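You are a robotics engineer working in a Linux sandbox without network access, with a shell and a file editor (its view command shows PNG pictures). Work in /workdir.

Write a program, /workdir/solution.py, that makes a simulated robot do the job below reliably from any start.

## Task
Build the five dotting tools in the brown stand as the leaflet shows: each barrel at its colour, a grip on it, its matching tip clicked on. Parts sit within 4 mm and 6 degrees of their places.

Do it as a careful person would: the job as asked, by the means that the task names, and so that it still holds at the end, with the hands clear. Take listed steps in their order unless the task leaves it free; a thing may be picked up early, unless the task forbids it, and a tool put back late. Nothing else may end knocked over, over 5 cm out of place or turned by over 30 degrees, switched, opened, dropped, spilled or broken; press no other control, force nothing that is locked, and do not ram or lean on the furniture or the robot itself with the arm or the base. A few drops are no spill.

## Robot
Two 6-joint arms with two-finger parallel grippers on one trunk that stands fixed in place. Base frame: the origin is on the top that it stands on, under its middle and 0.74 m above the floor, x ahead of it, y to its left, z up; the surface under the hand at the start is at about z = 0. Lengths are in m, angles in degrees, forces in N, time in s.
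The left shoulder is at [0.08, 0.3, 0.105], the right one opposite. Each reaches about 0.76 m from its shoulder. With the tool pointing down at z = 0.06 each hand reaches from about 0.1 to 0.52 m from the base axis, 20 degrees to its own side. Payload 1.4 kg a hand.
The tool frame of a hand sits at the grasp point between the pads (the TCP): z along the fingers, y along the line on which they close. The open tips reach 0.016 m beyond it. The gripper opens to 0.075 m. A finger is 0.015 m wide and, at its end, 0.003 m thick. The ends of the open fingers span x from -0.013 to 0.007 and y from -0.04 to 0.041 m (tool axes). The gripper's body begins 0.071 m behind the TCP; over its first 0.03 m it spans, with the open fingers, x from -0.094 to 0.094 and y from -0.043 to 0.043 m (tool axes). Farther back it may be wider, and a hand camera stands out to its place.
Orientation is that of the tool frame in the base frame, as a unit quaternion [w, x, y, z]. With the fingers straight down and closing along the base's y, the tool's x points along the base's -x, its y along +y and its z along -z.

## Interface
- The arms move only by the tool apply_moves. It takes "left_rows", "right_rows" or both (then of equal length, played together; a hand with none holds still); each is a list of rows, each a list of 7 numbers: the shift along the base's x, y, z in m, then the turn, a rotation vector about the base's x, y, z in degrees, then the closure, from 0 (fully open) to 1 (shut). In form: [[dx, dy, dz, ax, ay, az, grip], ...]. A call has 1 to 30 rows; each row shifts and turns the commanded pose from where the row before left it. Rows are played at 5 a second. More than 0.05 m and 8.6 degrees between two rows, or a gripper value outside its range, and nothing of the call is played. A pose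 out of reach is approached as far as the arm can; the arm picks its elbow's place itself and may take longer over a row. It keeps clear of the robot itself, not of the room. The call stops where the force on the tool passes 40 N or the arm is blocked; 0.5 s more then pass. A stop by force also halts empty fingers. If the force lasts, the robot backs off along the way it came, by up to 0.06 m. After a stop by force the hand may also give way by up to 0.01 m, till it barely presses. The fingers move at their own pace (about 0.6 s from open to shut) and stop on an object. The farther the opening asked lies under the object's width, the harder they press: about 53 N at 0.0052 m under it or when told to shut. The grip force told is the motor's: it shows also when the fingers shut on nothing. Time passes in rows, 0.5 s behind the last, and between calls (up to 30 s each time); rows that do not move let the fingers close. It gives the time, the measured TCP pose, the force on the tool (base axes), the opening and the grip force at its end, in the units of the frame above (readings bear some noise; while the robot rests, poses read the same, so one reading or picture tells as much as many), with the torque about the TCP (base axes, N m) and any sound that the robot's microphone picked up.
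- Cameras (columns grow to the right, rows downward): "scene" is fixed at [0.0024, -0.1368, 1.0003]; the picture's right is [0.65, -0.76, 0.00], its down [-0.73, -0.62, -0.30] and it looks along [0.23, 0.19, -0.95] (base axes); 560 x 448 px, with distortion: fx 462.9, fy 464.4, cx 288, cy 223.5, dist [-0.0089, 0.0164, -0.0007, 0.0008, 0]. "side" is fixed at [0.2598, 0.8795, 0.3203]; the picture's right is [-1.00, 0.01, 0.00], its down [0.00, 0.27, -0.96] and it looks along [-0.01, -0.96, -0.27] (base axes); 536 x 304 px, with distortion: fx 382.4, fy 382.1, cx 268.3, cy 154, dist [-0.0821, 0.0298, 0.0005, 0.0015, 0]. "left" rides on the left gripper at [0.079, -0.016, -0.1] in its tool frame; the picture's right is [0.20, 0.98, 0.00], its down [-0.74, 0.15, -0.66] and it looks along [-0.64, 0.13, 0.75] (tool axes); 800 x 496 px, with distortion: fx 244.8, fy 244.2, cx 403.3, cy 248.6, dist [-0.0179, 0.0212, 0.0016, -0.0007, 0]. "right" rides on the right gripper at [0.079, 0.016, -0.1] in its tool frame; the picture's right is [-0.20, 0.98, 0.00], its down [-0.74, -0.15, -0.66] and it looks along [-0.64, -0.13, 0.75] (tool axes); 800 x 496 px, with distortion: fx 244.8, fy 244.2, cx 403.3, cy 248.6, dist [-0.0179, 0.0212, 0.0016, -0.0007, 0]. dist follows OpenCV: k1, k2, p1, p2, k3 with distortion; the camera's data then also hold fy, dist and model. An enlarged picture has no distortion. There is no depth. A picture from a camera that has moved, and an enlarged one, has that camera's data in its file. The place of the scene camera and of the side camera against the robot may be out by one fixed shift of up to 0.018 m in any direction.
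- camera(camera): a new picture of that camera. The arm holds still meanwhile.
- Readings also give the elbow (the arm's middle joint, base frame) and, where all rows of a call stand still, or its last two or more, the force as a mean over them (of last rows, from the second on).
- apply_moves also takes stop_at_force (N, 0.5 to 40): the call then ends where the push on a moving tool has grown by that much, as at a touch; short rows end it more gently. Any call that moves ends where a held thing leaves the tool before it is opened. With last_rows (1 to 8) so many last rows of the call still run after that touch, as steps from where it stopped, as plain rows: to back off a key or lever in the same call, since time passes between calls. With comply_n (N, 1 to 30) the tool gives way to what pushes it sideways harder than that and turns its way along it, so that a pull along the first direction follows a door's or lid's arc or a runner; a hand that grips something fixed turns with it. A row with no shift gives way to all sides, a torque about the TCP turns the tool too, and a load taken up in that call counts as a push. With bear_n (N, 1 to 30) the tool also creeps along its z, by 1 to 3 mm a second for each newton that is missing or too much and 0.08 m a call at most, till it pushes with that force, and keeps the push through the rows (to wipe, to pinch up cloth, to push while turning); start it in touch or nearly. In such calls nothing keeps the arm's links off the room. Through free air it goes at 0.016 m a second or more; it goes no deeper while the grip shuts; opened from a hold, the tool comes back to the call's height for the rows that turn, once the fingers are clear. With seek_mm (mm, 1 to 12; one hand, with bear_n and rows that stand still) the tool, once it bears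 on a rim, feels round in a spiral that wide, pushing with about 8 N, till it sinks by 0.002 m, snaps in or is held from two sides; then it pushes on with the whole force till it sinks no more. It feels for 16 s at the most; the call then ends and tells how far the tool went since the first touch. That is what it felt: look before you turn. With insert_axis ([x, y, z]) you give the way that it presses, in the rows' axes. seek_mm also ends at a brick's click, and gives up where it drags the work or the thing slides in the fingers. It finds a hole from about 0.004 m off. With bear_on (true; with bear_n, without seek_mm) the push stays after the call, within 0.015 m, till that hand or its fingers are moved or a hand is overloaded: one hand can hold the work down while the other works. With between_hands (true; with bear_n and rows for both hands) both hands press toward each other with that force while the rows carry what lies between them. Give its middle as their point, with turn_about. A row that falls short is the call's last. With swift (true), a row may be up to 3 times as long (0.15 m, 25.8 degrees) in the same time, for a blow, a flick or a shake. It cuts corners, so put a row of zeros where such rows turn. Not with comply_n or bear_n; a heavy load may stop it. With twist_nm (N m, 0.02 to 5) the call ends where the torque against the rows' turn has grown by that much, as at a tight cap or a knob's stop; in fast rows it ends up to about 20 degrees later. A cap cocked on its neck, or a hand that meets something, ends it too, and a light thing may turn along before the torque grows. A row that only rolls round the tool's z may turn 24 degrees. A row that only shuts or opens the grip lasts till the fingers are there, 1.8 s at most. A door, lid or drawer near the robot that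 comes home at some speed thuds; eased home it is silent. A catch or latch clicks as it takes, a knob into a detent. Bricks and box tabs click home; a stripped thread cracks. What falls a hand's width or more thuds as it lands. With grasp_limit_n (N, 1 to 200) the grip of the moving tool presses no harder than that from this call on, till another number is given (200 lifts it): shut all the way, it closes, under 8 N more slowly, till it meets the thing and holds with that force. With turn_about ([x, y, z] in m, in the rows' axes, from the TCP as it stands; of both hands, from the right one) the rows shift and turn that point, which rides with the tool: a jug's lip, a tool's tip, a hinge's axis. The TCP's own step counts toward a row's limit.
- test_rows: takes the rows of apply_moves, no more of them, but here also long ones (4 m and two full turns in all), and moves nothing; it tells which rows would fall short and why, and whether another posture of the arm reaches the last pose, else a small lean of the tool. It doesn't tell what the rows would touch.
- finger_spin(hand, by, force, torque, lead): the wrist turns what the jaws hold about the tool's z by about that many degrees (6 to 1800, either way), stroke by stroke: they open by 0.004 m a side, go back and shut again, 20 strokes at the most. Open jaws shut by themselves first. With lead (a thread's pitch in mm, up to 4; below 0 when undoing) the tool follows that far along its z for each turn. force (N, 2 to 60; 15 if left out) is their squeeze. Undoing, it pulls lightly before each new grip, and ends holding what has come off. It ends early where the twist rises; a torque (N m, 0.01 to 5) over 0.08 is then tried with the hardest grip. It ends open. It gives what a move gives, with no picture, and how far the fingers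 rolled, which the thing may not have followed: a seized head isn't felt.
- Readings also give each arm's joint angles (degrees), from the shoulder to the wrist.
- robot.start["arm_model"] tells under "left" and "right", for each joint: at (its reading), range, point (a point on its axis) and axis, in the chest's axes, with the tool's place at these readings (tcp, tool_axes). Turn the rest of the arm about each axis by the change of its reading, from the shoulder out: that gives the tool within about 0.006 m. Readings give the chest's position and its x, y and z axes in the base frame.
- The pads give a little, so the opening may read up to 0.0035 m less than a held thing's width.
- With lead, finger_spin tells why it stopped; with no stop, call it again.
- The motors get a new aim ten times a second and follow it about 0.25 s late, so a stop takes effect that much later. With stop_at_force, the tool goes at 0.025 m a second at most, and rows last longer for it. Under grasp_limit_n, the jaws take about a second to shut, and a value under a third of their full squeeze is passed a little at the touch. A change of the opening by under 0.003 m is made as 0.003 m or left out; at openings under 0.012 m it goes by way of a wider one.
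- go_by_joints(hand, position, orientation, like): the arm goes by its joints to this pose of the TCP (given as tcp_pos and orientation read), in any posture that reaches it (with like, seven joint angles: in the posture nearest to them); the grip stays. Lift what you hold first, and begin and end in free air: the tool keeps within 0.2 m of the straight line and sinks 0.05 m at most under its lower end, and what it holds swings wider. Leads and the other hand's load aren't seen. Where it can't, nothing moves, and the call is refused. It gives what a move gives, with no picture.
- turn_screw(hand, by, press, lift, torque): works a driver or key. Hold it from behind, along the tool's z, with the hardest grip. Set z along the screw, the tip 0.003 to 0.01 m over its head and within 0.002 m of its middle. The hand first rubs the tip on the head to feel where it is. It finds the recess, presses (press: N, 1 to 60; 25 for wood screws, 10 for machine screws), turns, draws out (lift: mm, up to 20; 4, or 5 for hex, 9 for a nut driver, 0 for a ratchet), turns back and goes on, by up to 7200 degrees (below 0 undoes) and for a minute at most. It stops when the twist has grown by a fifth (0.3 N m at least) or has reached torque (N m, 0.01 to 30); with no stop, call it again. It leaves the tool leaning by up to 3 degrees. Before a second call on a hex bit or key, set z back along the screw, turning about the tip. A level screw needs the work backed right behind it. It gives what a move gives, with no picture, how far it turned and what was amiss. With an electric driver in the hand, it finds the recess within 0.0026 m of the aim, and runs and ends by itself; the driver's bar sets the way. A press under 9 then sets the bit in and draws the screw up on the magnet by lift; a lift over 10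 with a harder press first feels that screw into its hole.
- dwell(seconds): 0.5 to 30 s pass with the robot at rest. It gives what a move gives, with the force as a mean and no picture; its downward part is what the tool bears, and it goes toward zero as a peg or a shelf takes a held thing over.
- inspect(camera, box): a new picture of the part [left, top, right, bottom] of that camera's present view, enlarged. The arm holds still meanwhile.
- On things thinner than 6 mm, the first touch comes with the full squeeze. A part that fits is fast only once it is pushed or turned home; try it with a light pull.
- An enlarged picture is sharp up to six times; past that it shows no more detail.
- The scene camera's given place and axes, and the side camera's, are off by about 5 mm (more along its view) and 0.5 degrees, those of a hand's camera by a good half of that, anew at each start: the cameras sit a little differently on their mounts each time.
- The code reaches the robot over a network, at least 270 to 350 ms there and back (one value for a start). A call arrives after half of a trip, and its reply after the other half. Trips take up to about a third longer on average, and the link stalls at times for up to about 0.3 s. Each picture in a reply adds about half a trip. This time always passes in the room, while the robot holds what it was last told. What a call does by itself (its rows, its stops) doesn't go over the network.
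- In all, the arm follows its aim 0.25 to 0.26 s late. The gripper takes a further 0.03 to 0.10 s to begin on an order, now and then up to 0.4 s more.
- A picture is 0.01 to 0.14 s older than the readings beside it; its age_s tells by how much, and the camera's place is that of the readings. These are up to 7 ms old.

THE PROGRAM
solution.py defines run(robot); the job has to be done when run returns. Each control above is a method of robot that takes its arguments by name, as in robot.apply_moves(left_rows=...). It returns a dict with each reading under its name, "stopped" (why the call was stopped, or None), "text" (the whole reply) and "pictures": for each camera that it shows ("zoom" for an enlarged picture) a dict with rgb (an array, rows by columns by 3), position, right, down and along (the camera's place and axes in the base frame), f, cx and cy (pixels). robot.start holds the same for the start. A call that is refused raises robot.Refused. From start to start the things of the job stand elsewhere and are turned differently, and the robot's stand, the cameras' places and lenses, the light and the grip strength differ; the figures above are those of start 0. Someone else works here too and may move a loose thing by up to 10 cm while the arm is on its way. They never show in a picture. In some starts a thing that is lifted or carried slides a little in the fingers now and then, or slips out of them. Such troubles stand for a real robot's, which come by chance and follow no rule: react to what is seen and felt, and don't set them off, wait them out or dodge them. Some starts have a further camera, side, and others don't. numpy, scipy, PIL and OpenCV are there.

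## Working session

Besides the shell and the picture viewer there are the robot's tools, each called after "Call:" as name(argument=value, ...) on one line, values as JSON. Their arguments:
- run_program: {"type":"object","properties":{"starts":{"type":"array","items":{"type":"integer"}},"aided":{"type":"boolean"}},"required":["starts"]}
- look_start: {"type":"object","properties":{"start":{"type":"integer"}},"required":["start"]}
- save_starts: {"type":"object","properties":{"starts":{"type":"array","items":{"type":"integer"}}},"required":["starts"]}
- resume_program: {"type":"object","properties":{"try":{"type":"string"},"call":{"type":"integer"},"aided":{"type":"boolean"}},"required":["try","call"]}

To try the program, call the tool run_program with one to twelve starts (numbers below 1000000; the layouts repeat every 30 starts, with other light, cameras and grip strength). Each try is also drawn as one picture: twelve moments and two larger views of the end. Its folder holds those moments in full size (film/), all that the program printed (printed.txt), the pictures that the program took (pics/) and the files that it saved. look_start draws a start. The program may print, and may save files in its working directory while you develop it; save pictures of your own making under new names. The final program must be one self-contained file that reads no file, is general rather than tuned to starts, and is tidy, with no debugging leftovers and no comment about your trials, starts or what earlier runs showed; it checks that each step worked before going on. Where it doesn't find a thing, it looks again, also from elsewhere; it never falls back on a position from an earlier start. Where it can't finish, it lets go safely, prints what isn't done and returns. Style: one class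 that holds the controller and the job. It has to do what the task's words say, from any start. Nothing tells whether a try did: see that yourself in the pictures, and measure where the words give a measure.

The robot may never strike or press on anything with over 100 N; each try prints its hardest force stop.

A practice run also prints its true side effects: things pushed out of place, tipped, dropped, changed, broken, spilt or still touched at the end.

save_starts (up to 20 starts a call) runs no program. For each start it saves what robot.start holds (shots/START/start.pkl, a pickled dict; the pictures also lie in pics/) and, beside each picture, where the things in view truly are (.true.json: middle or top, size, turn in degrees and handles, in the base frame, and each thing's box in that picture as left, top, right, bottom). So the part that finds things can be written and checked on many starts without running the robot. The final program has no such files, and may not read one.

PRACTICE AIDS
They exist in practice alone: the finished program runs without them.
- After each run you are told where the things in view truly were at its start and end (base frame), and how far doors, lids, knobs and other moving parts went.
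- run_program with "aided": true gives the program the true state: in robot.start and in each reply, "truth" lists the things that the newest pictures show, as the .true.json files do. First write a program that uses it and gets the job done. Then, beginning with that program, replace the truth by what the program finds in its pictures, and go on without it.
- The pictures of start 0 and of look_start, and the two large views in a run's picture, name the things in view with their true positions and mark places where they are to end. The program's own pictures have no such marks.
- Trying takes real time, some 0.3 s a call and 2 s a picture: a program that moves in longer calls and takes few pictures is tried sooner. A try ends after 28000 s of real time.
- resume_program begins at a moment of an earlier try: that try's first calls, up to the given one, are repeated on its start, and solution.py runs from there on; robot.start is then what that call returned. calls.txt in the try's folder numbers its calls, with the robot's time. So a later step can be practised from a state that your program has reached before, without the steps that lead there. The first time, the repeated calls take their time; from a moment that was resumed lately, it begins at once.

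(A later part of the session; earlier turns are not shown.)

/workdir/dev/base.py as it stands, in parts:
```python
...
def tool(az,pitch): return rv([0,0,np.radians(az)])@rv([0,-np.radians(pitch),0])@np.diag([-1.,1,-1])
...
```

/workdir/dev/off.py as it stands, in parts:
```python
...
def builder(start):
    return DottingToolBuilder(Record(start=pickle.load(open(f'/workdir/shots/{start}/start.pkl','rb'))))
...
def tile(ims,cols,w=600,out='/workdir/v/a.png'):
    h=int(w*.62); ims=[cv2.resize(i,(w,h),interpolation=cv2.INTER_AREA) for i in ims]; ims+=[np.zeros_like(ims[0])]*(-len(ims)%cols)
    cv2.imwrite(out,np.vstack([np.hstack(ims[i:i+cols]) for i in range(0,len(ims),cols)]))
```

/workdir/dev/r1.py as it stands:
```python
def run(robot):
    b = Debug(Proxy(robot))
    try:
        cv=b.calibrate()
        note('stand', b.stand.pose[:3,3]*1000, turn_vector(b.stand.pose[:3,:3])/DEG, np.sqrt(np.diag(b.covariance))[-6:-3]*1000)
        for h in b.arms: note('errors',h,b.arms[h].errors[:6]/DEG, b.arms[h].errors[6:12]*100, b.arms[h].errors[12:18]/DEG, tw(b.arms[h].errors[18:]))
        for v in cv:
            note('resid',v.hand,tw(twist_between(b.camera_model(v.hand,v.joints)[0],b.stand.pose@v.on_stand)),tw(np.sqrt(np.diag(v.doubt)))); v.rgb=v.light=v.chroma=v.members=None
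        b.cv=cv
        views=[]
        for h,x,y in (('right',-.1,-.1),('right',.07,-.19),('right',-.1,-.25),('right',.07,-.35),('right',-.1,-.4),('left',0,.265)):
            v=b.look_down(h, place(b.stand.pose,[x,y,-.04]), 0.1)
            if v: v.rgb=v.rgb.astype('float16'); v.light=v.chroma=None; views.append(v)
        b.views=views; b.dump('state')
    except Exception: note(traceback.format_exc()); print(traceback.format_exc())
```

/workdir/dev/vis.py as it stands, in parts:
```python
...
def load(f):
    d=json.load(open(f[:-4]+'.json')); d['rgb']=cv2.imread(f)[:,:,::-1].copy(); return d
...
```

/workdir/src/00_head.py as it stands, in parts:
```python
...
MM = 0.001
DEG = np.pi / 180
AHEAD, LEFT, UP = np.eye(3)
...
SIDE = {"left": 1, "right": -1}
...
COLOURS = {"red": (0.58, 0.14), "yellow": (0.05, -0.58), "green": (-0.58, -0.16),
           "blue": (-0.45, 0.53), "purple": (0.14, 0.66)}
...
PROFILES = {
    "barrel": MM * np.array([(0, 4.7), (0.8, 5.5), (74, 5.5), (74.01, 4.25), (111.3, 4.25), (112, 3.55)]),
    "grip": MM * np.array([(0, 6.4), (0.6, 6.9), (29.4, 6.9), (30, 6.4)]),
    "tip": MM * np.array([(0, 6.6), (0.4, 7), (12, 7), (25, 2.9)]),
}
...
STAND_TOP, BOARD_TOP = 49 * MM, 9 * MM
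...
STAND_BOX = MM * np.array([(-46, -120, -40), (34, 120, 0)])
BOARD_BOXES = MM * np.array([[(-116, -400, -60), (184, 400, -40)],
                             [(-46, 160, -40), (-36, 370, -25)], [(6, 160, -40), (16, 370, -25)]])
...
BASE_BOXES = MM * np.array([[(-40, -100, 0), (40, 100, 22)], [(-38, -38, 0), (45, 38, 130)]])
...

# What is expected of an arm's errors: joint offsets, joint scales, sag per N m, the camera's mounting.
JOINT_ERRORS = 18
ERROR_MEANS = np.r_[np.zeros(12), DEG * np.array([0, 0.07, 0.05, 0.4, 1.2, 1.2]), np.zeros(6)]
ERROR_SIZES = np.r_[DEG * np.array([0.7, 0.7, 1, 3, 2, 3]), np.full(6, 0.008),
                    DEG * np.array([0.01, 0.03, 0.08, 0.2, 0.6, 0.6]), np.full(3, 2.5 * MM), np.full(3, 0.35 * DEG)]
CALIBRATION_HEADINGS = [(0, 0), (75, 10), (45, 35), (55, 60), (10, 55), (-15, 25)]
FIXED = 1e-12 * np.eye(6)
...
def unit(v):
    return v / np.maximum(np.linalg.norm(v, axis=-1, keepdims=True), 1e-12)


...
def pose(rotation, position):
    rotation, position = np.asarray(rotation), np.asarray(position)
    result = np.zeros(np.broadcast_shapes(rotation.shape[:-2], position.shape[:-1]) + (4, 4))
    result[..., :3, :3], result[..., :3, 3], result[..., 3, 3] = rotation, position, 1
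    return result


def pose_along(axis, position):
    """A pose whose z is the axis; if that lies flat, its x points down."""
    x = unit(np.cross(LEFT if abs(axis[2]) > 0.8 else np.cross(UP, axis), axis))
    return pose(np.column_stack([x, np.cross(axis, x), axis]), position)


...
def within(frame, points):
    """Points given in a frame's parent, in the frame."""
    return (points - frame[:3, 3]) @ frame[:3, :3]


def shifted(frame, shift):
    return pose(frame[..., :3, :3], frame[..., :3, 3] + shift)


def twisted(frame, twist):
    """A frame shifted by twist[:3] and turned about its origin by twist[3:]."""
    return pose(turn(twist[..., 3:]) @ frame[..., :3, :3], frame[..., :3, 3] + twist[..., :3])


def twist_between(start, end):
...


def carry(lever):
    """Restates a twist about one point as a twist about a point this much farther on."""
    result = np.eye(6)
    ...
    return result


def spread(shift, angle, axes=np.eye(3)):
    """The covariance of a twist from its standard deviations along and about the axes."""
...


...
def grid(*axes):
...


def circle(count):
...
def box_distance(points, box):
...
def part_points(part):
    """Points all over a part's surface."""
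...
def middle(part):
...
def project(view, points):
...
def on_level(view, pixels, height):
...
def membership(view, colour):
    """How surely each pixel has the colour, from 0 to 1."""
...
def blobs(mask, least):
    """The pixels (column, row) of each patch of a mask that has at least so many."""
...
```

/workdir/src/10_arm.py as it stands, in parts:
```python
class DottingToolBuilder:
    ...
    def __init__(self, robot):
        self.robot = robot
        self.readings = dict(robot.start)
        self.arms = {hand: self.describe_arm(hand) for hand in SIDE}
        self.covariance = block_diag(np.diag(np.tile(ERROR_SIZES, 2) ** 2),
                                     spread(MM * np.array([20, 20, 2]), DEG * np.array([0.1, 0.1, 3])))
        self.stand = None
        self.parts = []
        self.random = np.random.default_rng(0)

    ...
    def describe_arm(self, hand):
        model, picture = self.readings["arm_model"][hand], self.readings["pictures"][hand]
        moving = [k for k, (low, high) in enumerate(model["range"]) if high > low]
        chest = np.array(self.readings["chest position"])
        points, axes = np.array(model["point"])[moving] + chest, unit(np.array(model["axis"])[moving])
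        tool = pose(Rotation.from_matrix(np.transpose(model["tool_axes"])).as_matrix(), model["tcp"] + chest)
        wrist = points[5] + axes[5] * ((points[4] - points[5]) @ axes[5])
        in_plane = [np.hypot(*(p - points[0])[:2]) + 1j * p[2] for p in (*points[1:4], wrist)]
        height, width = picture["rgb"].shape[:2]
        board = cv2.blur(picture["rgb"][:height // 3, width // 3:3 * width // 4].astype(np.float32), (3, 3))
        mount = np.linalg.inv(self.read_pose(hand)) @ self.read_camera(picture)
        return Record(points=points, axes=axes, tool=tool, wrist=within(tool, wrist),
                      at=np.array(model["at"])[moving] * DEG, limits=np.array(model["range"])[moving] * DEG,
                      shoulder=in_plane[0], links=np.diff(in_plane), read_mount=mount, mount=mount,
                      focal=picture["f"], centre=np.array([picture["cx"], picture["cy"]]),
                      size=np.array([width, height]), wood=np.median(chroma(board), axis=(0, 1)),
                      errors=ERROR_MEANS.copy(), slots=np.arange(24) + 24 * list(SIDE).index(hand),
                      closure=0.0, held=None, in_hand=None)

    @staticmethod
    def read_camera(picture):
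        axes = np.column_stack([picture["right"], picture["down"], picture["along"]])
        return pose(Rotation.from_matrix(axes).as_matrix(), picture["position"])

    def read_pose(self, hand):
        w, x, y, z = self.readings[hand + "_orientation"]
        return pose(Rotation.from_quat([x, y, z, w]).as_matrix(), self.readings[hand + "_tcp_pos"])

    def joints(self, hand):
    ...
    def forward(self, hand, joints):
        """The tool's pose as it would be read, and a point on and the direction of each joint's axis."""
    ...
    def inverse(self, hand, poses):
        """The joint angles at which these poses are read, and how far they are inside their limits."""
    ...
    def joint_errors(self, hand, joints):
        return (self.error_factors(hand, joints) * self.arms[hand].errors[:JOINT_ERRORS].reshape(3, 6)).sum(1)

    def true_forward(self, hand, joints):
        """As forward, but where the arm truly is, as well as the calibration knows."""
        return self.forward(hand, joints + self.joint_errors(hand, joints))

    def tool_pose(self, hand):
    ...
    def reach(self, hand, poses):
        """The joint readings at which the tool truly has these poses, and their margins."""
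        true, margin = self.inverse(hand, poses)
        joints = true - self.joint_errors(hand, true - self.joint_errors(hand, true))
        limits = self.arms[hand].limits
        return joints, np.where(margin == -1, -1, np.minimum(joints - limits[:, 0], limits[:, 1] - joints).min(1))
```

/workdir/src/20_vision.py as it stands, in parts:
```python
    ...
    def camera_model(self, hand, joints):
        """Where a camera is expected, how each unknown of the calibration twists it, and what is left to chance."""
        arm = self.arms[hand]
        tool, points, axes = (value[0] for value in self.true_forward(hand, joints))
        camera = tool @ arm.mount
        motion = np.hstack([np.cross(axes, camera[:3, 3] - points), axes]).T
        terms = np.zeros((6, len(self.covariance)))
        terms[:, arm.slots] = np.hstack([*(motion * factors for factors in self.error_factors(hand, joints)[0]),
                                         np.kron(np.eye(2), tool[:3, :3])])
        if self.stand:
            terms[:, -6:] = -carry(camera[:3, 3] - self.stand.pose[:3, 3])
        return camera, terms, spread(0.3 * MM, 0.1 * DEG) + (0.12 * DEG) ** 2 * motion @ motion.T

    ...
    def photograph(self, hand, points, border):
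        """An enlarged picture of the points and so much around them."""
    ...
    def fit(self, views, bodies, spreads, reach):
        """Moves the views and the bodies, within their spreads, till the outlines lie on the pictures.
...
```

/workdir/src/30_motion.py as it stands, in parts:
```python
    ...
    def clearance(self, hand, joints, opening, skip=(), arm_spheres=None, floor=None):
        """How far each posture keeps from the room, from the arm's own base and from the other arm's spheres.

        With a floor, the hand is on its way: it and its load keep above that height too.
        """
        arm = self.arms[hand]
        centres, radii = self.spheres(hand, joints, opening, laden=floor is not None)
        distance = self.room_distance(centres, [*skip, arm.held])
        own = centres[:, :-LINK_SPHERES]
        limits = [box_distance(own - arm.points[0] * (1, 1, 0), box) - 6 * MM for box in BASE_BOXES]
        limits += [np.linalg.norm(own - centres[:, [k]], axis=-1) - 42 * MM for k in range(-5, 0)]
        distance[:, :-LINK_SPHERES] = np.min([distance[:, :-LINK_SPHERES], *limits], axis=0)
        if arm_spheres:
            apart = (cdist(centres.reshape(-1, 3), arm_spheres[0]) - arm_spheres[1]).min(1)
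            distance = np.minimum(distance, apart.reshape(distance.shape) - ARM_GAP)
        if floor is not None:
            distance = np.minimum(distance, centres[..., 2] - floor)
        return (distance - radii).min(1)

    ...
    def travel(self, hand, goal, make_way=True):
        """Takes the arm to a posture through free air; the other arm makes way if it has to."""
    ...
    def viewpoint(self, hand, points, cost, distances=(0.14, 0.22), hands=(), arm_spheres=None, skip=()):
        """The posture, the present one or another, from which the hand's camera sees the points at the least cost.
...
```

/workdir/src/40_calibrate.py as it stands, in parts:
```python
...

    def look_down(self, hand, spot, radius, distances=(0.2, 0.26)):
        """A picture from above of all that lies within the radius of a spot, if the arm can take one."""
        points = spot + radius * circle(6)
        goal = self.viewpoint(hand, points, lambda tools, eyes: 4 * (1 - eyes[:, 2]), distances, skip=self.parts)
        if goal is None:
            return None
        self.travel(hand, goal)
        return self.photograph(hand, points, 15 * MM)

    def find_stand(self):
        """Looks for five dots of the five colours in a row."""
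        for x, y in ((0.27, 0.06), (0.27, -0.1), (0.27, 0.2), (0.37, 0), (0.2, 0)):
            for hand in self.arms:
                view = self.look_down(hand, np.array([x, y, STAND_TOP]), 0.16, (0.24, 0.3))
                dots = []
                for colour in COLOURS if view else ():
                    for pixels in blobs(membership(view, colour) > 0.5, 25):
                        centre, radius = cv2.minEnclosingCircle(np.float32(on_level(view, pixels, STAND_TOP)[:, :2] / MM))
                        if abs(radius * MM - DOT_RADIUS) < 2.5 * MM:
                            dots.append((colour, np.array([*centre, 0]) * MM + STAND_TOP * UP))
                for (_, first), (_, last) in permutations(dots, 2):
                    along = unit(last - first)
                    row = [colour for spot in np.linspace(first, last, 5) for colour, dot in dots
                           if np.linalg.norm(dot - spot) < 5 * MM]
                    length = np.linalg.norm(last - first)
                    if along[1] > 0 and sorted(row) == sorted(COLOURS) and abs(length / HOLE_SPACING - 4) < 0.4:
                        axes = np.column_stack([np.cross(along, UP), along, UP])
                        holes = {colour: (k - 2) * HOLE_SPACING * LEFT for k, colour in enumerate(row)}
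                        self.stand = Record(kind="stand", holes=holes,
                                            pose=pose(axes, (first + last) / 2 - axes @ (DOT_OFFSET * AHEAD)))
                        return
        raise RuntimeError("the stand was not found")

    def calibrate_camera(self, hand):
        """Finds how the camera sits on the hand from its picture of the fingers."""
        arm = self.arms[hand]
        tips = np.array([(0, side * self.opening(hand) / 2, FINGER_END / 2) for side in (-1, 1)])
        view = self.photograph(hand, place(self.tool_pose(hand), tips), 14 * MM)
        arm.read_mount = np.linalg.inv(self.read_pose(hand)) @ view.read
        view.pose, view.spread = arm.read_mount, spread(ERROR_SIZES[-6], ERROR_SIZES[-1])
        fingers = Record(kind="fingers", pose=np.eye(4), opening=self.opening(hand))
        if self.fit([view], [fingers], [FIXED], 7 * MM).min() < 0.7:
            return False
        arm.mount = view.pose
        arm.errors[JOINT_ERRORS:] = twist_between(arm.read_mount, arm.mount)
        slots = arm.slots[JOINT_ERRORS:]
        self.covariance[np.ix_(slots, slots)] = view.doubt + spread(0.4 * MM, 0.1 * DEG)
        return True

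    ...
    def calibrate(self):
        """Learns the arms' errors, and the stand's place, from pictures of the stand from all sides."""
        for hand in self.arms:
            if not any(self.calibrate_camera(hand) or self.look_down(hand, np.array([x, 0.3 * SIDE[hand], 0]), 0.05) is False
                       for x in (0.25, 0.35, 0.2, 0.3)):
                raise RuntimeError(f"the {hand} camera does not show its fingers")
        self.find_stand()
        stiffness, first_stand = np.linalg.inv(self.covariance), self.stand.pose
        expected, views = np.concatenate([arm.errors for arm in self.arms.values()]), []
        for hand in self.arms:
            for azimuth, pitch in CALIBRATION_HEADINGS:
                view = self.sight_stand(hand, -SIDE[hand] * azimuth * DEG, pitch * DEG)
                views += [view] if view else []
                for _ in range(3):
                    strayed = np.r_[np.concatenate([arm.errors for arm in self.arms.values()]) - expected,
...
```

View /workdir/v/a.png

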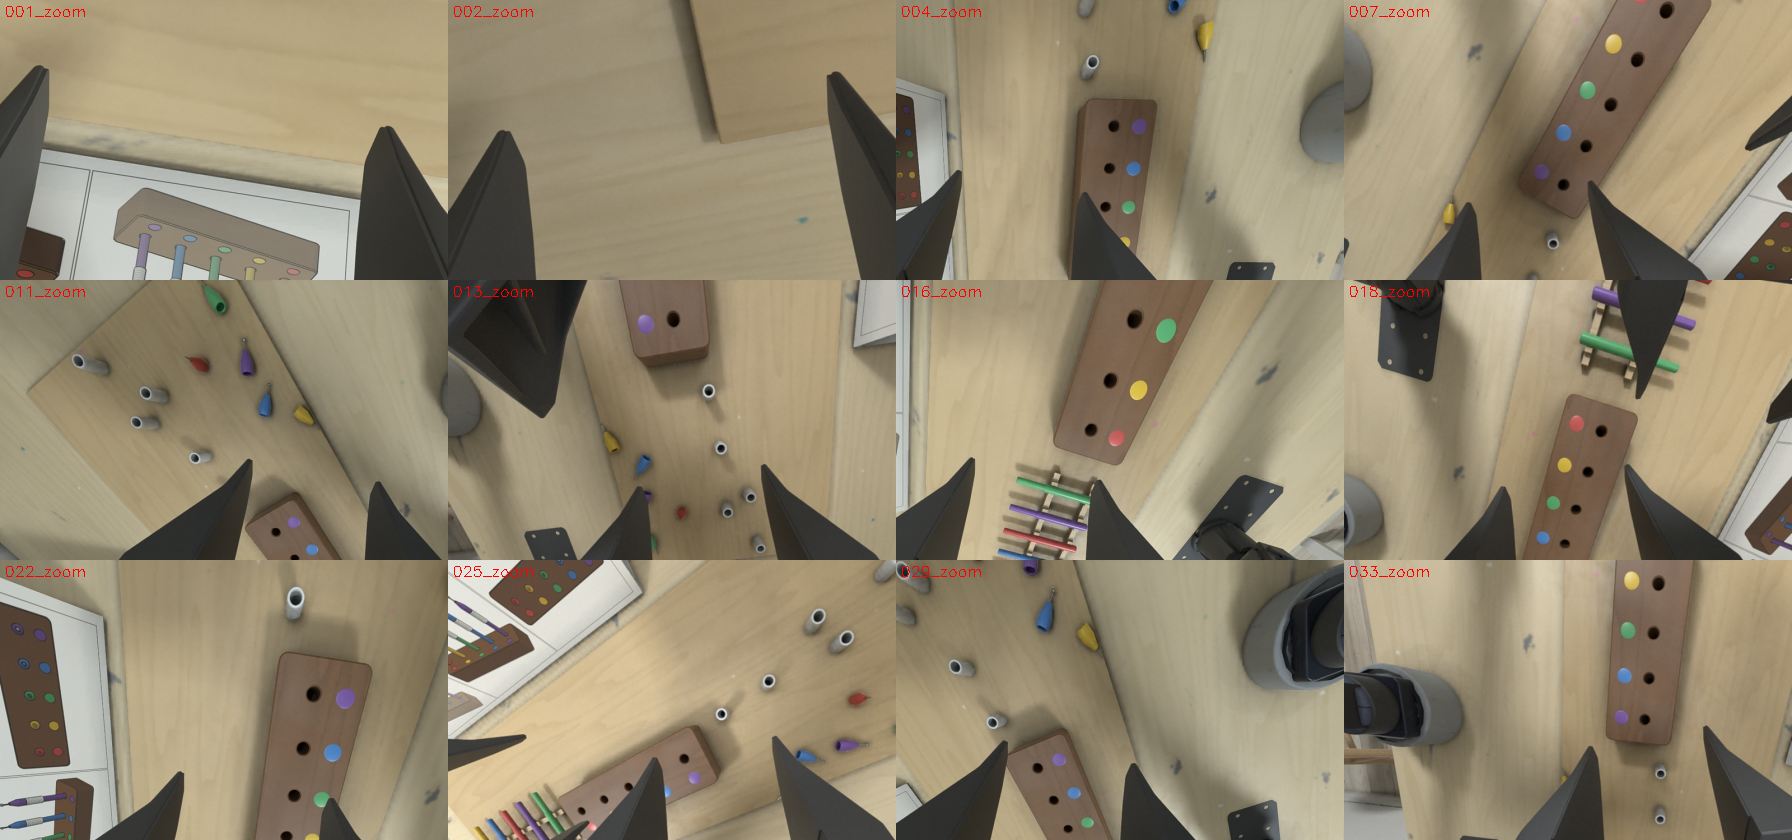

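```bash
cd /workdir/dev && cat > c6.py <<'E'
from off import *
TR={19:(.264,.159),5:(.264,.059),12:(.264,.059)}
for st,(sx,sy) in TR.items():
    b=builder(st); b.__dict__.update(pickle.load(open(f'../runs/010_start{st}/state.pkl','rb')))
    S=pose(np.eye(3),[sx,sy,.049])
    for h in SIDE:
        a=b.arms[h]; V=[v for v in b.cv if v.hand==h]; e0=a.errors.copy()
        for name,sb,stl in (('none',1e-6,1e-6),('base',.03,1e-6),('tool',1e-6,1),('both',.03,1)):
            a.errors=e0.copy(); ex=np.zeros(9); sig=np.r_[ERROR_SIZES[:18],[.0004]*3,[.2*DEG]*3,[sb]*3,[.02*stl]*3,[3*DEG*stl]*3]; mean=np.r_[ERROR_MEANS[:18],e0[18:],np.zeros(9)]
            for it in range(5):
                H=np.diag(1/sig**2); g=H@(mean-np.r_[a.errors,ex]); chi=0
                for v in V:
                    a.mount=twisted(np.eye(4),ex[3:])@twisted(a.read_mount,a.errors[18:])
                    c,t,n=b.camera_model(h,v.joints); T=b.true_forward(h,v.joints)[0][0]
                    J=np.hstack([t[:,a.slots],np.eye(6)[:,:3],carry(c[:3,3]-T[:3,3])@np.kron(np.eye(2),T[:3,:3])])
                    r=twist_between(shifted(c,ex[:3]),S@v.on_stand); W=np.linalg.inv(n+v.doubt); H+=J.T@W@J; g+=J.T@W@r; chi+=r@W@r
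                d=np.linalg.solve(H,g); a.errors+=d[:24]; ex+=d[24:]
            T0=b.forward(h,a.at)[0][0]; T1=shifted(b.true_forward(h,a.at)[0][0]@twisted(np.eye(4),ex[3:]),ex[:3])
            print(st,h,name,'chi',round(chi,1),'prior',round((((mean-np.r_[a.errors,ex])/sig)**2).sum(),1),'off',a.errors[:6]/DEG,'base',ex[:3]*1000,'tool',ex[3:6]*1000,ex[6:]/DEG,'start err',twist_between(T0,T1)[:3]*1000)
E
python3 c6.py
```

```text
19 left none chi 36.4 prior 23.7 off [ 0.54  0.3  -1.35  1.29  1.34  0.36] base [ 0. -0.  0.] tool [-0.  0.  0.] [-0.  0. -0.] start err [-0.7   0.43  0.69]
19 left base chi 3.3 prior 1.7 off [ 0.29 -0.33 -0.01  1.05  1.41  0.39] base [ 5.27 -2.49  0.06] tool [-0.  0. -0.] [ 0.  0. -0.] start err [-0.46 -0.38 -1.41]
19 left tool chi 29.8 prior 16.7 off [ 0.4   0.25 -1.61  1.7   1.32  0.17] base [ 0. -0.  0.] tool [-1.26  0.25  2.21] [-0.12 -0.14 -0.17] start err [-0.12  1.66 -0.07]
19 left both chi 2.1 prior 1.3 off [ 0.26 -0.39  0.18  1.02  1.44  0.21] base [ 5.37 -2.96 -0.24] tool [-0.88  0.07 -0.86] [ 0.1  -0.13 -0.21] start err [-0.2  -0.37 -1.26]
19 right none chi 45.9 prior 18.2 off [ 0.96 -1.08  0.41 -2.36 -0.99 -1.18] base [-0.  0. -0.] tool [ 0. -0.  0.] [ 0. -0.  0.] start err [ 6.65  7.75 -0.77]
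19 right base chi 5.2 prior 2.7 off [-0.04 -0.42 -0.41 -2.34 -0.93 -2.28] base [-11.93   0.77   0.34] tool [ 0. -0. -0.] [-0. -0.  0.] start err [-1.59  1.53 -1.22]
19 right tool chi 22.9 prior 8.9 off [ 0.66 -1.19 -0.29 -2.08 -1.29 -0.55] base [-0.  0.  0.] tool [ 2.51 -3.46  3.28] [ 1.1  -0.12 -0.49] start err [ 5.84  3.93 -0.75]
19 right both chi 4.8 prior 2.0 off [-0.03 -0.34 -0.33 -2.55 -0.94 -1.08] base [-11.53   0.6    2.35] tool [ 0.72 -1.5   0.61] [ 0.04 -0.07 -1.06] start err [-1.35  0.86 -0.87]
5 left none chi 618.6 prior 246.7 off [-1.11  3.23 -4.34  6.59 -0.67 -7.49] base [ 0. -0.  0.] tool [-0.  0.  0.] [ 0. -0. -0.] start err [-9.15 10.26 -1.51]
5 left base chi 7.7 prior 8.4 off [-0.66 -0.01  0.23  5.32 -0.87 -5.01] base [23.59 -4.08 -2.78] tool [ 0. -0. -0.] [ 0. -0.  0.] start err [-1.08  0.95 -2.67]
5 left tool chi 539.4 prior 224.2 off [-0.85  3.36 -5.07  7.83 -0.05 -3.53] base [ 0. -0.  0.] tool [-2.46  0.76  3.43] [ 2.02 -0.44  3.52] start err [-9.05  8.12 -2.33]
5 left both chi 6.3 prior 6.6 off [-0.69  0.01  0.43  5.19 -0.84 -2.55] base [23.58 -4.82 -2.62] tool [ 0.3   1.75 -1.09] [ 0.16 -0.08  2.52] start err [-1.66  0.39 -2.28]
5 right none chi 273.9 prior 61.9 off [-1.75  1.99 -1.95  4.18 -1.61 -2.84] base [ 0. -0.  0.] tool [-0. -0. -0.] [-0. -0.  0.] start err [-11.    -7.61  -5.19]
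5 right base chi 7.1 prior 4.1 off [-0.25  0.24 -0.15  4.07 -1.7  -0.88] base [17.19 -0.74 -2.48] tool [0. 0. 0.] [-0. -0. -0.] start err [-0.46  2.04 -4.11]
5 right tool chi 229.6 prior 50.4 off [-1.46  2.44 -1.46  4.16 -1.17 -1.37] base [0. 0. 0.] tool [-1.77  1.47 -5.12] [-1.62 -0.5  -1.39] start err [-9.99 -4.74 -3.68]
5 right both chi 6.6 prior 3.8 off [-0.28  0.27 -0.16  4.1  -1.66 -0.48] base [17.07 -0.85 -2.24] tool [0.19 0.33 0.09] [-0.15 -0.02 -0.49] start err [-0.79  2.26 -4.  ]
12 left none chi 22.0 prior 7.0 off [-0.13  0.35 -0.77  1.2   0.6   0.69] base [ 0. -0.  0.] tool [0. 0. 0.] [ 0. -0. -0.] start err [-2.68  1.99 -2.14]
12 left base chi 12.6 prior 1.4 off [-0.11 -0.17  0.04  0.87  0.59  1.  ] base [ 3.35 -0.97 -0.01] tool [ 0. -0. -0.] [ 0. -0.  0.] start err [-1.67  0.62 -2.53]
12 left tool chi 19.7 prior 6.4 off [-0.1   0.43 -0.95  1.4   0.7   0.37] base [ 0. -0.  0.] tool [ 0.31 -0.88  0.19] [ 0.38 -0.11 -0.36] start err [-2.95  1.45 -2.02]
12 left both chi 10.5 prior 0.8 off [-0.18 -0.15  0.26  0.75  0.68  0.45] base [ 3.23 -2.14  0.37] tool [ 0.56 -0.83 -1.06] [ 0.33 -0.05 -0.44] start err [-2.73 -0.29 -2.18]
12 right none chi 100.1 prior 34.1 off [-0.58  1.31 -1.67  2.66  0.34 -5.08] base [0. 0. 0.] tool [-0.  0. -0.] [-0.  0. -0.] start err [-5.4  -8.33 -3.06]
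12 right base chi 6.6 prior 4.7 off [-0.38 -0.4  -0.17  3.13  0.02 -4.18] base [12.04  4.75 -3.84] tool [ 0. -0. -0.] [ 0. -0. -0.] start err [-1.81 -0.78 -2.32]
12 right tool chi 80.5 prior 23.8 off [-0.45  1.34 -1.3   2.77  0.74 -2.65] base [0. 0. 0.] tool [-1.4   1.74 -1.48] [-1.26  0.11 -2.68] start err [-5.79 -5.   -2.93]
12 right both chi 5.6 prior 2.9 off [-0.4  -0.29 -0.05  2.8  -0.01 -2.07] base [12.49  4.41 -1.15] tool [ 1.11 -2.14  0.88] [ 0.12 -0.09 -2.03] start err [-1.57 -1.66 -1.97]
```

```bash
cd /workdir && python3 - <<'E'
p='src/00_head.py'; s=open(p).read()
a=s.index('# What is expected of an arm'); b=s.index('CALIBRATION_HEADINGS')
s=s[:a]+'''# What is expected of an arm's errors: its joints' offsets, scales and sag per N m, its base, its camera's mounting.
JOINT_ERRORS, BASE_ERRORS, MOUNT_ERRORS = slice(0, 18), slice(18, 21), slice(21, 27)
ERROR_MEANS = np.r_[np.zeros(12), DEG * np.array([0, 0.07, 0.05, 0.4, 1.2, 1.2]), np.zeros(9)]
ERROR_SIZES = np.r_[DEG * np.array([0.5, 0.5, 0.5, 3, 2, 3]), np.full(6, 0.007),
                    DEG * np.array([0.01, 0.03, 0.08, 0.2, 0.6, 0.6]), np.full(6, 2.5 * MM), np.full(3, 0.3 * DEG)]
'''+s[b:]
s=s.replace('[(0, 0), (75, 10), (45, 35), (55, 60), (10, 55), (-15, 25)]','[(0, 10), (10, 55), (55, 60), (45, 35), (75, 10), (30, 0), (-15, 25)]')
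open(p,'w').write(s)

p='src/10_arm.py'; s=open(p).read()
s=s.replace('''block_diag(np.diag(np.tile(ERROR_SIZES, 2) ** 2),
                                     spread(MM * np.array([20, 20, 2]), DEG * np.array([0.1, 0.1, 3])))''','''block_diag(*(self.error_spread(hand) for hand in SIDE),
                                     spread(MM * np.array([15, 15, 1]), DEG * np.array([0.1, 0.1, 3])))''')
s=s.replace("slots=np.arange(24) + 24 * list(SIDE).index(hand),\n                      closure=0.0","closure=0.0")
s=s.replace("errors=ERROR_MEANS.copy(), closure=0.0","slots=np.arange(len(ERROR_MEANS)) + len(ERROR_MEANS) * list(SIDE).index(hand),\n                      errors=ERROR_MEANS.copy(), closure=0.0")
s=s.replace('''    @staticmethod
    def read_camera''','''    def error_spread(self, hand):
        """The covariance of an arm's errors. Its readings are zeroed on the tool's place at the start."""
        arm = self.arms[hand]
        mix = np.diag(ERROR_SIZES)
        mix[BASE_ERRORS, :6] = -np.cross(arm.axes, arm.tool[:3, 3] - arm.points).T * ERROR_SIZES[:6]
        return mix @ mix.T

    @staticmethod
    def read_camera''')
s=s.replace('errors[:JOINT_ERRORS]','errors[JOINT_ERRORS]')
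s=s.replace('''        return self.forward(hand, joints + self.joint_errors(hand, joints))
''','''        tools, points, axes = self.forward(hand, joints + self.joint_errors(hand, joints))
        shift = self.arms[hand].errors[BASE_ERRORS]
        return shifted(tools, shift), points + shift, axes
''')
s=s.replace('true, margin = self.inverse(hand, poses)','true, margin = self.inverse(hand, shifted(poses, -self.arms[hand].errors[BASE_ERRORS]))')
open(p,'w').write(s)

p='src/20_vision.py'; s=open(p).read()
s=s.replace('''                                         np.kron(np.eye(2), tool[:3, :3])])''','''                                         np.eye(6, 3), np.kron(np.eye(2), tool[:3, :3])])''')
open(p,'w').write(s)

p='src/30_motion.py'; s=open(p).read()
s=s.replace('''        limits = [box_distance(own - arm.points[0] * (1, 1, 0), box) - 6 * MM for box in BASE_BOXES]''','''        base = arm.points[0] * (1, 1, 0) + arm.errors[BASE_ERRORS]
        limits = [box_distance(own - base, box) - 6 * MM for box in BASE_BOXES]''')
open(p,'w').write(s)

p='src/40_calibrate.py'; s=open(p).read()
s=s.replace('[JOINT_ERRORS:]','[MOUNT_ERRORS]')
a=s.index('    def look_down'); b=s.index('                dots = []')
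s=s[:a]+'''    def look_down(self, hand, points, border, distances=(0.2, 0.26)):
        """A picture from above of the points and so much around them, if the arm can take one."""
        goal = self.viewpoint(hand, points, lambda tools, eyes: 4 * (1 - eyes[:, 2]), distances, skip=self.parts)
        if goal is None:
            return None
        self.travel(hand, goal)
        return self.photograph(hand, points, border)

    def find_stand(self):
        """Looks for five dots of the five colours in a row."""
        for x, y in ((0.26, 0.06), (0.26, 0.16), (0.26, -0.06), (0.36, 0.06), (0.2, 0)):
            for hand in self.arms:
                points = np.column_stack(grid([x - 0.04, x + 0.04], y + np.linspace(-0.2, 0.2, 5), [STAND_TOP]))
                view = self.look_down(hand, points, 0.04, (0.22, 0.3))
'''+s[b:]
s=s.replace('''            if not any(self.calibrate_camera(hand) or self.look_down(hand, np.array([x, 0.3 * SIDE[hand], 0]), 0.05) is False
                       for x in (0.25, 0.35, 0.2, 0.3)):
                raise RuntimeError(f"the {hand} camera does not show its fingers")
''','''            for y in (0.4, 0.25, 0.5, 0.15):
                if self.calibrate_camera(hand):
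                    break
                self.look_down(hand, np.array([0.25, y * SIDE[hand], 0]), 0)
            else:
                raise RuntimeError(f"the {hand} camera does not show its fingers")
''')
open(p,'w').write(s)
E
sed -i 's/v=b.look_down(h, place(b.stand.pose,\[x,y,-.04\]), 0.1)/v=b.look_down(h, place(b.stand.pose,[x,y,-.04]+0.1*circle(6)), 0.02)/; s/tw(b.arms\[h\].errors\[18:\])/b.arms[h].errors[18:21]*1000, tw(b.arms[h].errors[21:])/' dev/r1.py
./build.sh src/90_debug.py dev/r1.py
cat > src/50_parts.py <<'E'

    # ----- Finding the parts -----

    def level_at(self, point):
        """The height of what a loose part would rest on there."""
        for frame, box in ((self.stand.pose, STAND_BOX), (self.board, BOARD_BOXES[0])):
            local = within(frame, point)
            if (np.abs(local - box.mean(0)) < (box[1] - box[0]) / 2)[:2].all():
                return frame[2, 3] + box[1, 2]
        return self.board[2, 3] - STAND_TOP

    def guesses(self, view, kind, colour, pixels):
        """The ways of resting that would best give a patch of the picture, best first."""
        patch = cv2.convexHull(np.float32(pixels))
        centre = (pixels.mean(0) + patch[:, 0].mean(0) + pixels.min(0) + pixels.max(0)) / 4
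        spot = on_level(view, centre, self.stand.pose[2, 3])
        if self.level_at(spot) < self.stand.pose[2, 3] - 5 * MM:
            spot = on_level(view, centre, BOARD_TOP + 7 * MM)
        half = PROFILES[kind][-1, 0] / 2
        stances = [(UP, half)] + [(unit(flat - LYING_SLOPES[kind] * UP), height) for flat in circle(72 if kind == "barrel" else 24)
                                  for height in LYING_HEIGHTS[kind]]
        rated = []
        for axis, height in stances:
            position = on_level(view, centre, self.level_at(spot) + height) - half * axis
            part = Record(kind=kind, colour=colour, pose=pose_along(axis, position), sightings=[], mounted=False)
            shape = cv2.convexHull(np.float32(project(view, part_points(part))))
            shared = cv2.intersectConvexConvex(shape, patch)[0]
            rated.append((shared / (cv2.contourArea(shape) + cv2.contourArea(patch) - shared), part))
        chosen = []
        for overlap, part in sorted(rated, key=lambda pair: -pair[0]):
            alike = [part.pose[:3, 2] @ other.pose[:3, 2] for other in chosen]
            if overlap > 0.45 and len(chosen) < 3 and all((abs(a) if kind == "grip" else a) < 0.8 for a in alike):
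                chosen.append(part)
        return chosen

    def resting_spread(self, part, view=None):
        """How far a resting part may be from its guess; a standing one does not lean."""
        lean = 0.3 if abs(part.pose[2, 2]) > 0.95 else 2 if part.kind != "tip" else 6
        lever = carry(part.pose[:3, 3] - middle(part))
        return lever @ spread(MM * np.array([8, 8, 5]), DEG * np.array([lean, lean, 15])) @ lever.T

    def detect(self, view):
        """Adds the parts that a picture shows to those that are known."""
        for colour in (*COLOURS, "white"):
            for pixels in blobs(membership(view, colour) > 0.5, 40):
                found = []
                for kind in ("grip",) if colour == "white" else ("barrel", "tip"):
                    for part in self.guesses(view, kind, colour, pixels):
                        found.append((self.measure(part, [view], 5 * MM), part))
                if found:
                    yield max(found, key=lambda pair: pair[0])

    def measure(self, part, views, reach):
        """Fits a resting part to pictures. Returns the share of its outline that the last one bears out."""
        views = [Record(**vars(view)) for view in views]
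        return self.fit(views, [part], [self.resting_spread(part)], reach)[-1, 0]
E
```

```text
999 solution.py
```

Call:
run_program(starts=[19,5,20,6,0])

```text
start 19: the program ran to its end; ended at 74 s after 45 calls; force stops 0; side effects: none; picture: runs/011_start19/film.png
truly, at the start (base frame, m): red tool barrel middle [0.269, 0.423, 0.024], turned 90.0 degrees; white ribbed grip middle [0.317, 0.021, 0.024], turned 178.0 degrees; yellow tool barrel middle [0.269, 0.507, 0.024], turned 90.0 degrees; white ribbed grip middle [0.298, -0.063, 0.024], turned -90.0 degrees; green tool barrel middle [0.269, 0.339, 0.024], turned 90.0 degrees; white ribbed grip middle [0.298, -0.105, 0.024], turned -90.0 degrees; blue tool barrel middle [0.269, 0.465, 0.024], turned 90.0 degrees; white ribbed grip middle [0.298, -0.147, 0.024], turned -90.0 degrees; purple tool barrel middle [0.269, 0.381, 0.024], turned 90.0 degrees; white ribbed grip middle [0.279, -0.239, 0.024], turned 6.0 degrees; red ball tip middle [0.192, -0.158, 0.014], turned 58.0 degrees; yellow ball tip middle [0.17, 0.012, 0.014], turned 57.0 degrees; green ball tip middle [0.177, -0.207, 0.014], turned -144.0 degrees; blue ball tip middle [0.157, -0.065, 0.014], turned 113.0 degrees; purple ball tip middle [0.233, -0.105, 0.029], turned -90.0 degrees; tool work board middle [0.298, 0.159, 0.012], turned -90.0 degrees
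truly, at the end (base frame, m): red tool barrel middle [0.269, 0.423, 0.024], turned 90.0 degrees; white ribbed grip middle [0.317, 0.021, 0.024], turned 178.0 degrees; yellow tool barrel middle [0.269, 0.507, 0.024], turned 90.0 degrees; white ribbed grip middle [0.298, -0.063, 0.024], turned -90.0 degrees; green tool barrel middle [0.269, 0.339, 0.024], turned 90.0 degrees; white ribbed grip middle [0.298, -0.105, 0.024], turned -90.0 degrees; blue tool barrel middle [0.269, 0.465, 0.024], turned 90.0 degrees; white ribbed grip middle [0.298, -0.147, 0.024], turned -90.0 degrees; purple tool barrel middle [0.269, 0.381, 0.024], turned 90.0 degrees; white ribbed grip middle [0.279, -0.239, 0.024], turned 6.0 degrees; red ball tip middle [0.192, -0.158, 0.014], turned 58.0 degrees; yellow ball tip middle [0.17, 0.012, 0.014], turned 57.0 degrees; green ball tip middle [0.177, -0.207, 0.014], turned -144.0 degrees; blue ball tip middle [0.157, -0.065, 0.014], turned 113.0 degrees; purple ball tip middle [0.233, -0.105, 0.029], turned -90.0 degrees; brown tool stand middle [0.258, 0.159, 0.029], turned -90.0 degrees

start 5: the program ran to its end; ended at 95 s after 49 calls; force stops 0; side effects: none; picture: runs/011_start5/film.png
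truly, at the start (base frame, m): red tool barrel middle [0.269, 0.323, 0.024], turned 90.0 degrees; white ribbed grip middle [0.323, -0.042, 0.024], turned -150.0 degrees; yellow tool barrel middle [0.269, 0.407, 0.024], turned 90.0 degrees; white ribbed grip middle [0.298, -0.163, 0.024], turned -90.0 degrees; green tool barrel middle [0.269, 0.239, 0.024], turned 90.0 degrees; white ribbed grip middle [0.353, -0.186, 0.024], turned 10.0 degrees; blue tool barrel middle [0.269, 0.365, 0.024], turned 90.0 degrees; white ribbed grip middle [0.298, -0.247, 0.024], turned -90.0 degrees; purple tool barrel middle [0.269, 0.281, 0.024], turned 90.0 degrees; white ribbed grip middle [0.34, -0.303, 0.024], turned -88.0 degrees; red ball tip middle [0.17, -0.231, 0.014], turned 173.0 degrees; yellow ball tip middle [0.14, -0.105, 0.009], turned -36.0 degrees; green ball tip middle [0.252, -0.299, 0.014], turned -4.0 degrees; blue ball tip middle [0.233, -0.163, 0.029], turned -90.0 degrees; purple ball tip middle [0.233, -0.205, 0.029], turned -90.0 degrees; tool work board middle [0.298, 0.059, 0.012], turned -90.0 degrees
truly, at the end (base frame, m): red tool barrel middle [0.269, 0.323, 0.024], turned 90.0 degrees; white ribbed grip middle [0.323, -0.042, 0.024], turned -150.0 degrees; yellow tool barrel middle [0.269, 0.407, 0.024], turned 90.0 degrees; white ribbed grip middle [0.298, -0.163, 0.024], turned -90.0 degrees; green tool barrel middle [0.269, 0.239, 0.024], turned 90.0 degrees; white ribbed grip middle [0.353, -0.186, 0.024], turned 10.0 degrees; blue tool barrel middle [0.269, 0.365, 0.024], turned 90.0 degrees; white ribbed grip middle [0.298, -0.247, 0.024], turned -90.0 degrees; purple tool barrel middle [0.269, 0.281, 0.024], turned 90.0 degrees;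 white ribbed grip middle [0.34, -0.303, 0.024], turned -88.0 degrees; yellow ball tip middle [0.14, -0.105, 0.009], turned -36.0 degrees; green ball tip middle [0.252, -0.299, 0.014], turned -4.0 degrees; blue ball tip middle [0.233, -0.163, 0.029], turned -90.0 degrees; purple ball tip middle [0.233, -0.205, 0.029], turned -90.0 degrees; brown tool stand middle [0.258, 0.059, 0.029], turned -90.0 degrees; tool work board middle [0.298, 0.059, 0.012], turned -90.0 degrees

start 20: the program ran to its end; ended at 77 s after 45 calls; force stops 0; side effects: none; picture: runs/011_start20/film.png
truly, at the start (base frame, m): red tool barrel middle [0.319, 0.373, 0.024], turned 90.0 degrees; white ribbed grip middle [0.341, -0.049, 0.024], turned -59.0 degrees; yellow tool barrel middle [0.319, 0.457, 0.024], turned 90.0 degrees; white ribbed grip middle [0.348, -0.113, 0.024], turned -90.0 degrees; green tool barrel middle [0.319, 0.289, 0.024], turned 90.0 degrees; white ribbed grip middle [0.38, -0.18, 0.024], turned -140.0 degrees; blue tool barrel middle [0.319, 0.415, 0.024], turned 90.0 degrees; white ribbed grip middle [0.348, -0.197, 0.024], turned -90.0 degrees; purple tool barrel middle [0.319, 0.331, 0.024], turned 90.0 degrees; white ribbed grip middle [0.389, -0.258, 0.024], turned -164.0 degrees; red ball tip middle [0.283, -0.197, 0.028], turned -90.0 degrees; yellow ball tip middle [0.206, -0.08, 0.014], turned 110.0 degrees; green ball tip middle [0.23, -0.245, 0.014], turned -82.0 degrees; blue ball tip middle [0.238, -0.127, 0.014], turned -133.0 degrees; purple ball tip middle [0.232, -0.178, 0.015], turned -116.0 degrees; tool work board middle [0.348, 0.109, 0.012], turned -90.0 degrees
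truly, at the end (base frame, m): red tool barrel middle [0.319, 0.373, 0.024], turned 90.0 degrees; white ribbed grip middle [0.341, -0.049, 0.024], turned -59.0 degrees; yellow tool barrel middle [0.319, 0.457, 0.024], turned 90.0 degrees; white ribbed grip middle [0.348, -0.113, 0.024], turned -90.0 degrees; green tool barrel middle [0.319, 0.289, 0.024], turned 90.0 degrees; white ribbed grip middle [0.38, -0.18, 0.024], turned -140.0 degrees; blue tool barrel middle [0.319, 0.415, 0.024], turned 90.0 degrees; white ribbed grip middle [0.348, -0.197, 0.024], turned -90.0 degrees; purple tool barrel middle [0.319, 0.331, 0.024], turned 90.0 degrees; white ribbed grip middle [0.389, -0.258, 0.024], turned -164.0 degrees; red ball tip middle [0.283, -0.197, 0.028], turned -90.0 degrees; yellow ball tip middle [0.206, -0.08, 0.014], turned 110.0 degrees; green ball tip middle [0.23, -0.245, 0.014], turned -82.0 degrees; blue ball tip middle [0.238, -0.127, 0.014], turned -133.0 degrees; purple ball tip middle [0.232, -0.178, 0.015], turned -116.0 degrees; brown tool stand middle [0.308, 0.109, 0.029], turned -90.0 degrees

start 6: the program ran to its end; ended at 82 s after 45 calls; force stops 0; side effects: none; picture: runs/011_start6/film.png
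truly, at the start (base frame, m): red tool barrel middle [0.319, 0.223, 0.024], turned 90.0 degrees; white ribbed grip middle [0.385, -0.225, 0.024], turned 44.0 degrees; yellow tool barrel middle [0.319, 0.307, 0.024], turned 90.0 degrees; white ribbed grip middle [0.357, -0.27, 0.024], turned 16.0 degrees; green tool barrel middle [0.319, 0.139, 0.024], turned 90.0 degrees; white ribbed grip middle [0.348, -0.305, 0.024], turned -90.0 degrees; blue tool barrel middle [0.319, 0.265, 0.024], turned 90.0 degrees; white ribbed grip middle [0.348, -0.347, 0.024], turned -90.0 degrees; purple tool barrel middle [0.319, 0.181, 0.024], turned 90.0 degrees; white ribbed grip middle [0.375, -0.394, 0.024], turned -63.0 degrees; red ball tip middle [0.189, -0.386, 0.009], turned -122.0 degrees; yellow ball tip middle [0.249, -0.219, 0.014], turned -152.0 degrees; green ball tip middle [0.244, -0.45, 0.009], turned -134.0 degrees; blue ball tip middle [0.229, -0.248, 0.014], turned -104.0 degrees; purple ball tip middle [0.218, -0.295, 0.015], turned -89.0 degrees; brown tool stand middle [0.308, -0.041, 0.029], turned -90.0 degrees
truly, at the end (base frame, m): red tool barrel middle [0.319, 0.223, 0.024], turned 90.0 degrees; white ribbed grip middle [0.385, -0.225, 0.024], turned 44.0 degrees; yellow tool barrel middle [0.319, 0.307, 0.024], turned 90.0 degrees; white ribbed grip middle [0.357, -0.27, 0.024], turned 16.0 degrees; green tool barrel middle [0.319, 0.139, 0.024], turned 90.0 degrees; white ribbed grip middle [0.348, -0.305, 0.024], turned -90.0 degrees; blue tool barrel middle [0.319, 0.265, 0.024], turned 90.0 degrees; white ribbed grip middle [0.348, -0.347, 0.024], turned -90.0 degrees; purple tool barrel middle [0.319, 0.181, 0.024], turned 90.0 degrees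; white ribbed grip middle [0.375, -0.394, 0.024], turned -63.0 degrees; red ball tip middle [0.189, -0.386, 0.009], turned -122.0 degrees; yellow ball tip middle [0.249, -0.219, 0.014], turned -152.0 degrees; green ball tip middle [0.244, -0.45, 0.009], turned -134.0 degrees; blue ball tip middle [0.229, -0.248, 0.014], turned -104.0 degrees; purple ball tip middle [0.218, -0.295, 0.015], turned -89.0 degrees; brown tool stand middle [0.308, -0.041, 0.029], turned -90.0 degrees

start 0: the program ran to its end; ended at 75 s after 45 calls; force stops 0; side effects: none; picture: runs/011_start0/film.png
truly, at the start (base frame, m): red tool barrel middle [0.319, 0.323, 0.024], turned 90.0 degrees; white ribbed grip middle [0.376, -0.131, 0.024], turned -54.0 degrees; yellow tool barrel middle [0.319, 0.407, 0.024], turned 90.0 degrees; white ribbed grip middle [0.348, -0.163, 0.024], turned -90.0 degrees; green tool barrel middle [0.319, 0.239, 0.024], turned 90.0 degrees; white ribbed grip middle [0.368, -0.214, 0.024], turned 72.0 degrees; blue tool barrel middle [0.319, 0.365, 0.024], turned 90.0 degrees; white ribbed grip middle [0.348, -0.247, 0.024], turned -90.0 degrees; purple tool barrel middle [0.319, 0.281, 0.024], turned 90.0 degrees; white ribbed grip middle [0.37, -0.358, 0.007], turned 13.0 degrees; red ball tip middle [0.234, -0.264, 0.014], turned -106.0 degrees; yellow ball tip middle [0.222, -0.13, 0.014], turned -55.0 degrees; green ball tip middle [0.235, -0.33, 0.014], turned 75.0 degrees; blue ball tip middle [0.185, -0.137, 0.005], turned 147.0 degrees; purple ball tip middle [0.232, -0.186, 0.015], turned -85.0 degrees; tool work board middle [0.348, 0.059, 0.012], turned -90.0 degrees
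truly, at the end (base frame, m): red tool barrel middle [0.319, 0.323, 0.024], turned 90.0 degrees; white ribbed grip middle [0.376, -0.131, 0.024], turned -54.0 degrees; yellow tool barrel middle [0.319, 0.407, 0.024], turned 90.0 degrees; white ribbed grip middle [0.348, -0.163, 0.024], turned -90.0 degrees; green tool barrel middle [0.319, 0.239, 0.024], turned 90.0 degrees; white ribbed grip middle [0.368, -0.214, 0.024], turned 72.0 degrees; blue tool barrel middle [0.319, 0.365, 0.024], turned 90.0 degrees; white ribbed grip middle [0.348, -0.247, 0.024], turned -90.0 degrees; purple tool barrel middle [0.319, 0.281, 0.024], turned 90.0 degrees; white ribbed grip middle [0.37, -0.358, 0.007], turned 13.0 degrees; red ball tip middle [0.234, -0.264, 0.014], turned -106.0 degrees; yellow ball tip middle [0.222, -0.13, 0.014], turned -55.0 degrees; green ball tip middle [0.235, -0.33, 0.014], turned 75.0 degrees; blue ball tip middle [0.185, -0.137, 0.005], turned 147.0 degrees; purple ball tip middle [0.232, -0.186, 0.015], turned -85.0 degrees; brown tool stand middle [0.308, 0.059, 0.029], turned -90.0 degrees
```

```bash
cd /workdir/runs; for d in 011_*; do echo $d; grep -E "^stand|Error" $d/notes.txt | cut -c1-200; grep -E "'stand'|fingers" $d/notes.txt | sed 's/.*support//' | awk '{printf "%s ", $1}' | tr -d '[]'; echo; done; grep resid 011_start5/notes.txt | cut -c1-55
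```

```text
011_start0
stand [314.43  59.02  48.56] [-0.01  0.25 -0.06] [2.16 2.06 0.92]
0.9 0.9 1.0 1.0 1.0 1.0 1.0 1.0 0.98 0.98 1.0 1.0 0.98 0.98 1.0 1.0 1.0 1.0 1.0 1.0 1.0 1.0 0.99 0.99 1.0 1.0 1.0 1.0 0.99 0.98 
011_start19
stand [263.65 158.37  48.7 ] [0.   0.04 0.2 ] [2.35 2.08 0.91]
0.84 0.91 1.0 1.0 0.99 0.99 0.99 0.99 0.98 0.98 0.97 0.97 0.97 0.97 0.99 0.99 0.98 0.98 1.0 1.0 0.99 0.99 1.0 0.99 1.0 1.0 0.97 0.97 0.98 0.98 
011_start20
stand [313.48 110.36  48.71] [0.02 0.13 0.06] [2.22 1.99 0.92]
0.9 0.91 1.0 1.0 1.0 1.0 1.0 1.0 0.99 0.98 1.0 1.0 1.0 1.0 1.0 1.0 1.0 1.0 1.0 1.0 1.0 1.0 1.0 1.0 1.0 1.0 0.98 0.97 1.0 1.0 
011_start5
stand [263.57  58.51  49.02] [ 0.03  0.11 -0.02] [2.26 2.11 0.92]
0.9 0.91 1.0 1.0 0.98 0.98 0.97 0.97 0.98 0.97 0.99 0.99 0.97 0.97 1.0 1.0 0.98 0.98 0.99 0.99 0.99 0.99 1.0 1.0 0.97 0.96 0.97 0.97 0.97 0.97 
011_start6
stand [313.81 -41.64  48.58] [-0.05  0.11 -0.09] [2.12 2.   0.91]
0.91 0.9 1.0 1.0 0.99 0.99 0.99 0.99 0.99 0.99 1.0 1.0 0.98 0.98 1.0 1.0 1.0 1.0 1.0 1.0 1.0 1.0 1.0 1.0 1.0 1.0 0.98 0.98 0.98 0.98 
resid left [-0.25 -0.27  0.59] [-0.03 -0.23  0.07] [0.8
resid left [-0.22 -0.12 -1.16] [ 0.23 -0.07  0.01] [0.2
resid left [-0.64 -0.1   0.11] [-0.08  0.07 -0.13] [0.3
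resid left [-0.11 -0.18  0.09] [-0.04 -0.05 -0.24] [0.2
resid left [ 0.09  0.54 -0.3 ] [ 0.04 -0.13  0.15] [0.8
resid left [-0.33  0.08 -0.09] [-0.06 -0.19 -0.11] [0.6
resid left [ 1.16  0.18 -0.06] [0.08 0.12 0.16] [0.22 0
resid right [-0.62  0.4   0.35] [ 0.   -0.26  0.01] [0.
resid right [-0.26  0.12 -0.97] [-0.06 -0.09  0.14] [0.
resid right [-0.4  -0.01  0.36] [-0.05 -0.04  0.11] [0.
resid right [ 0.19 -0.1  -0.36] [-0.05  0.02 -0.03] [0.
resid right [-0.42 -0.35  0.3 ] [-0.02 -0.25 -0.1 ] [0.
resid right [-0.29 -0.24  0.11] [ 0.03 -0.12 -0.06] [0.
resid right [ 0.62  0.15 -0.09] [ 0.01  0.18 -0.07] [0.
```

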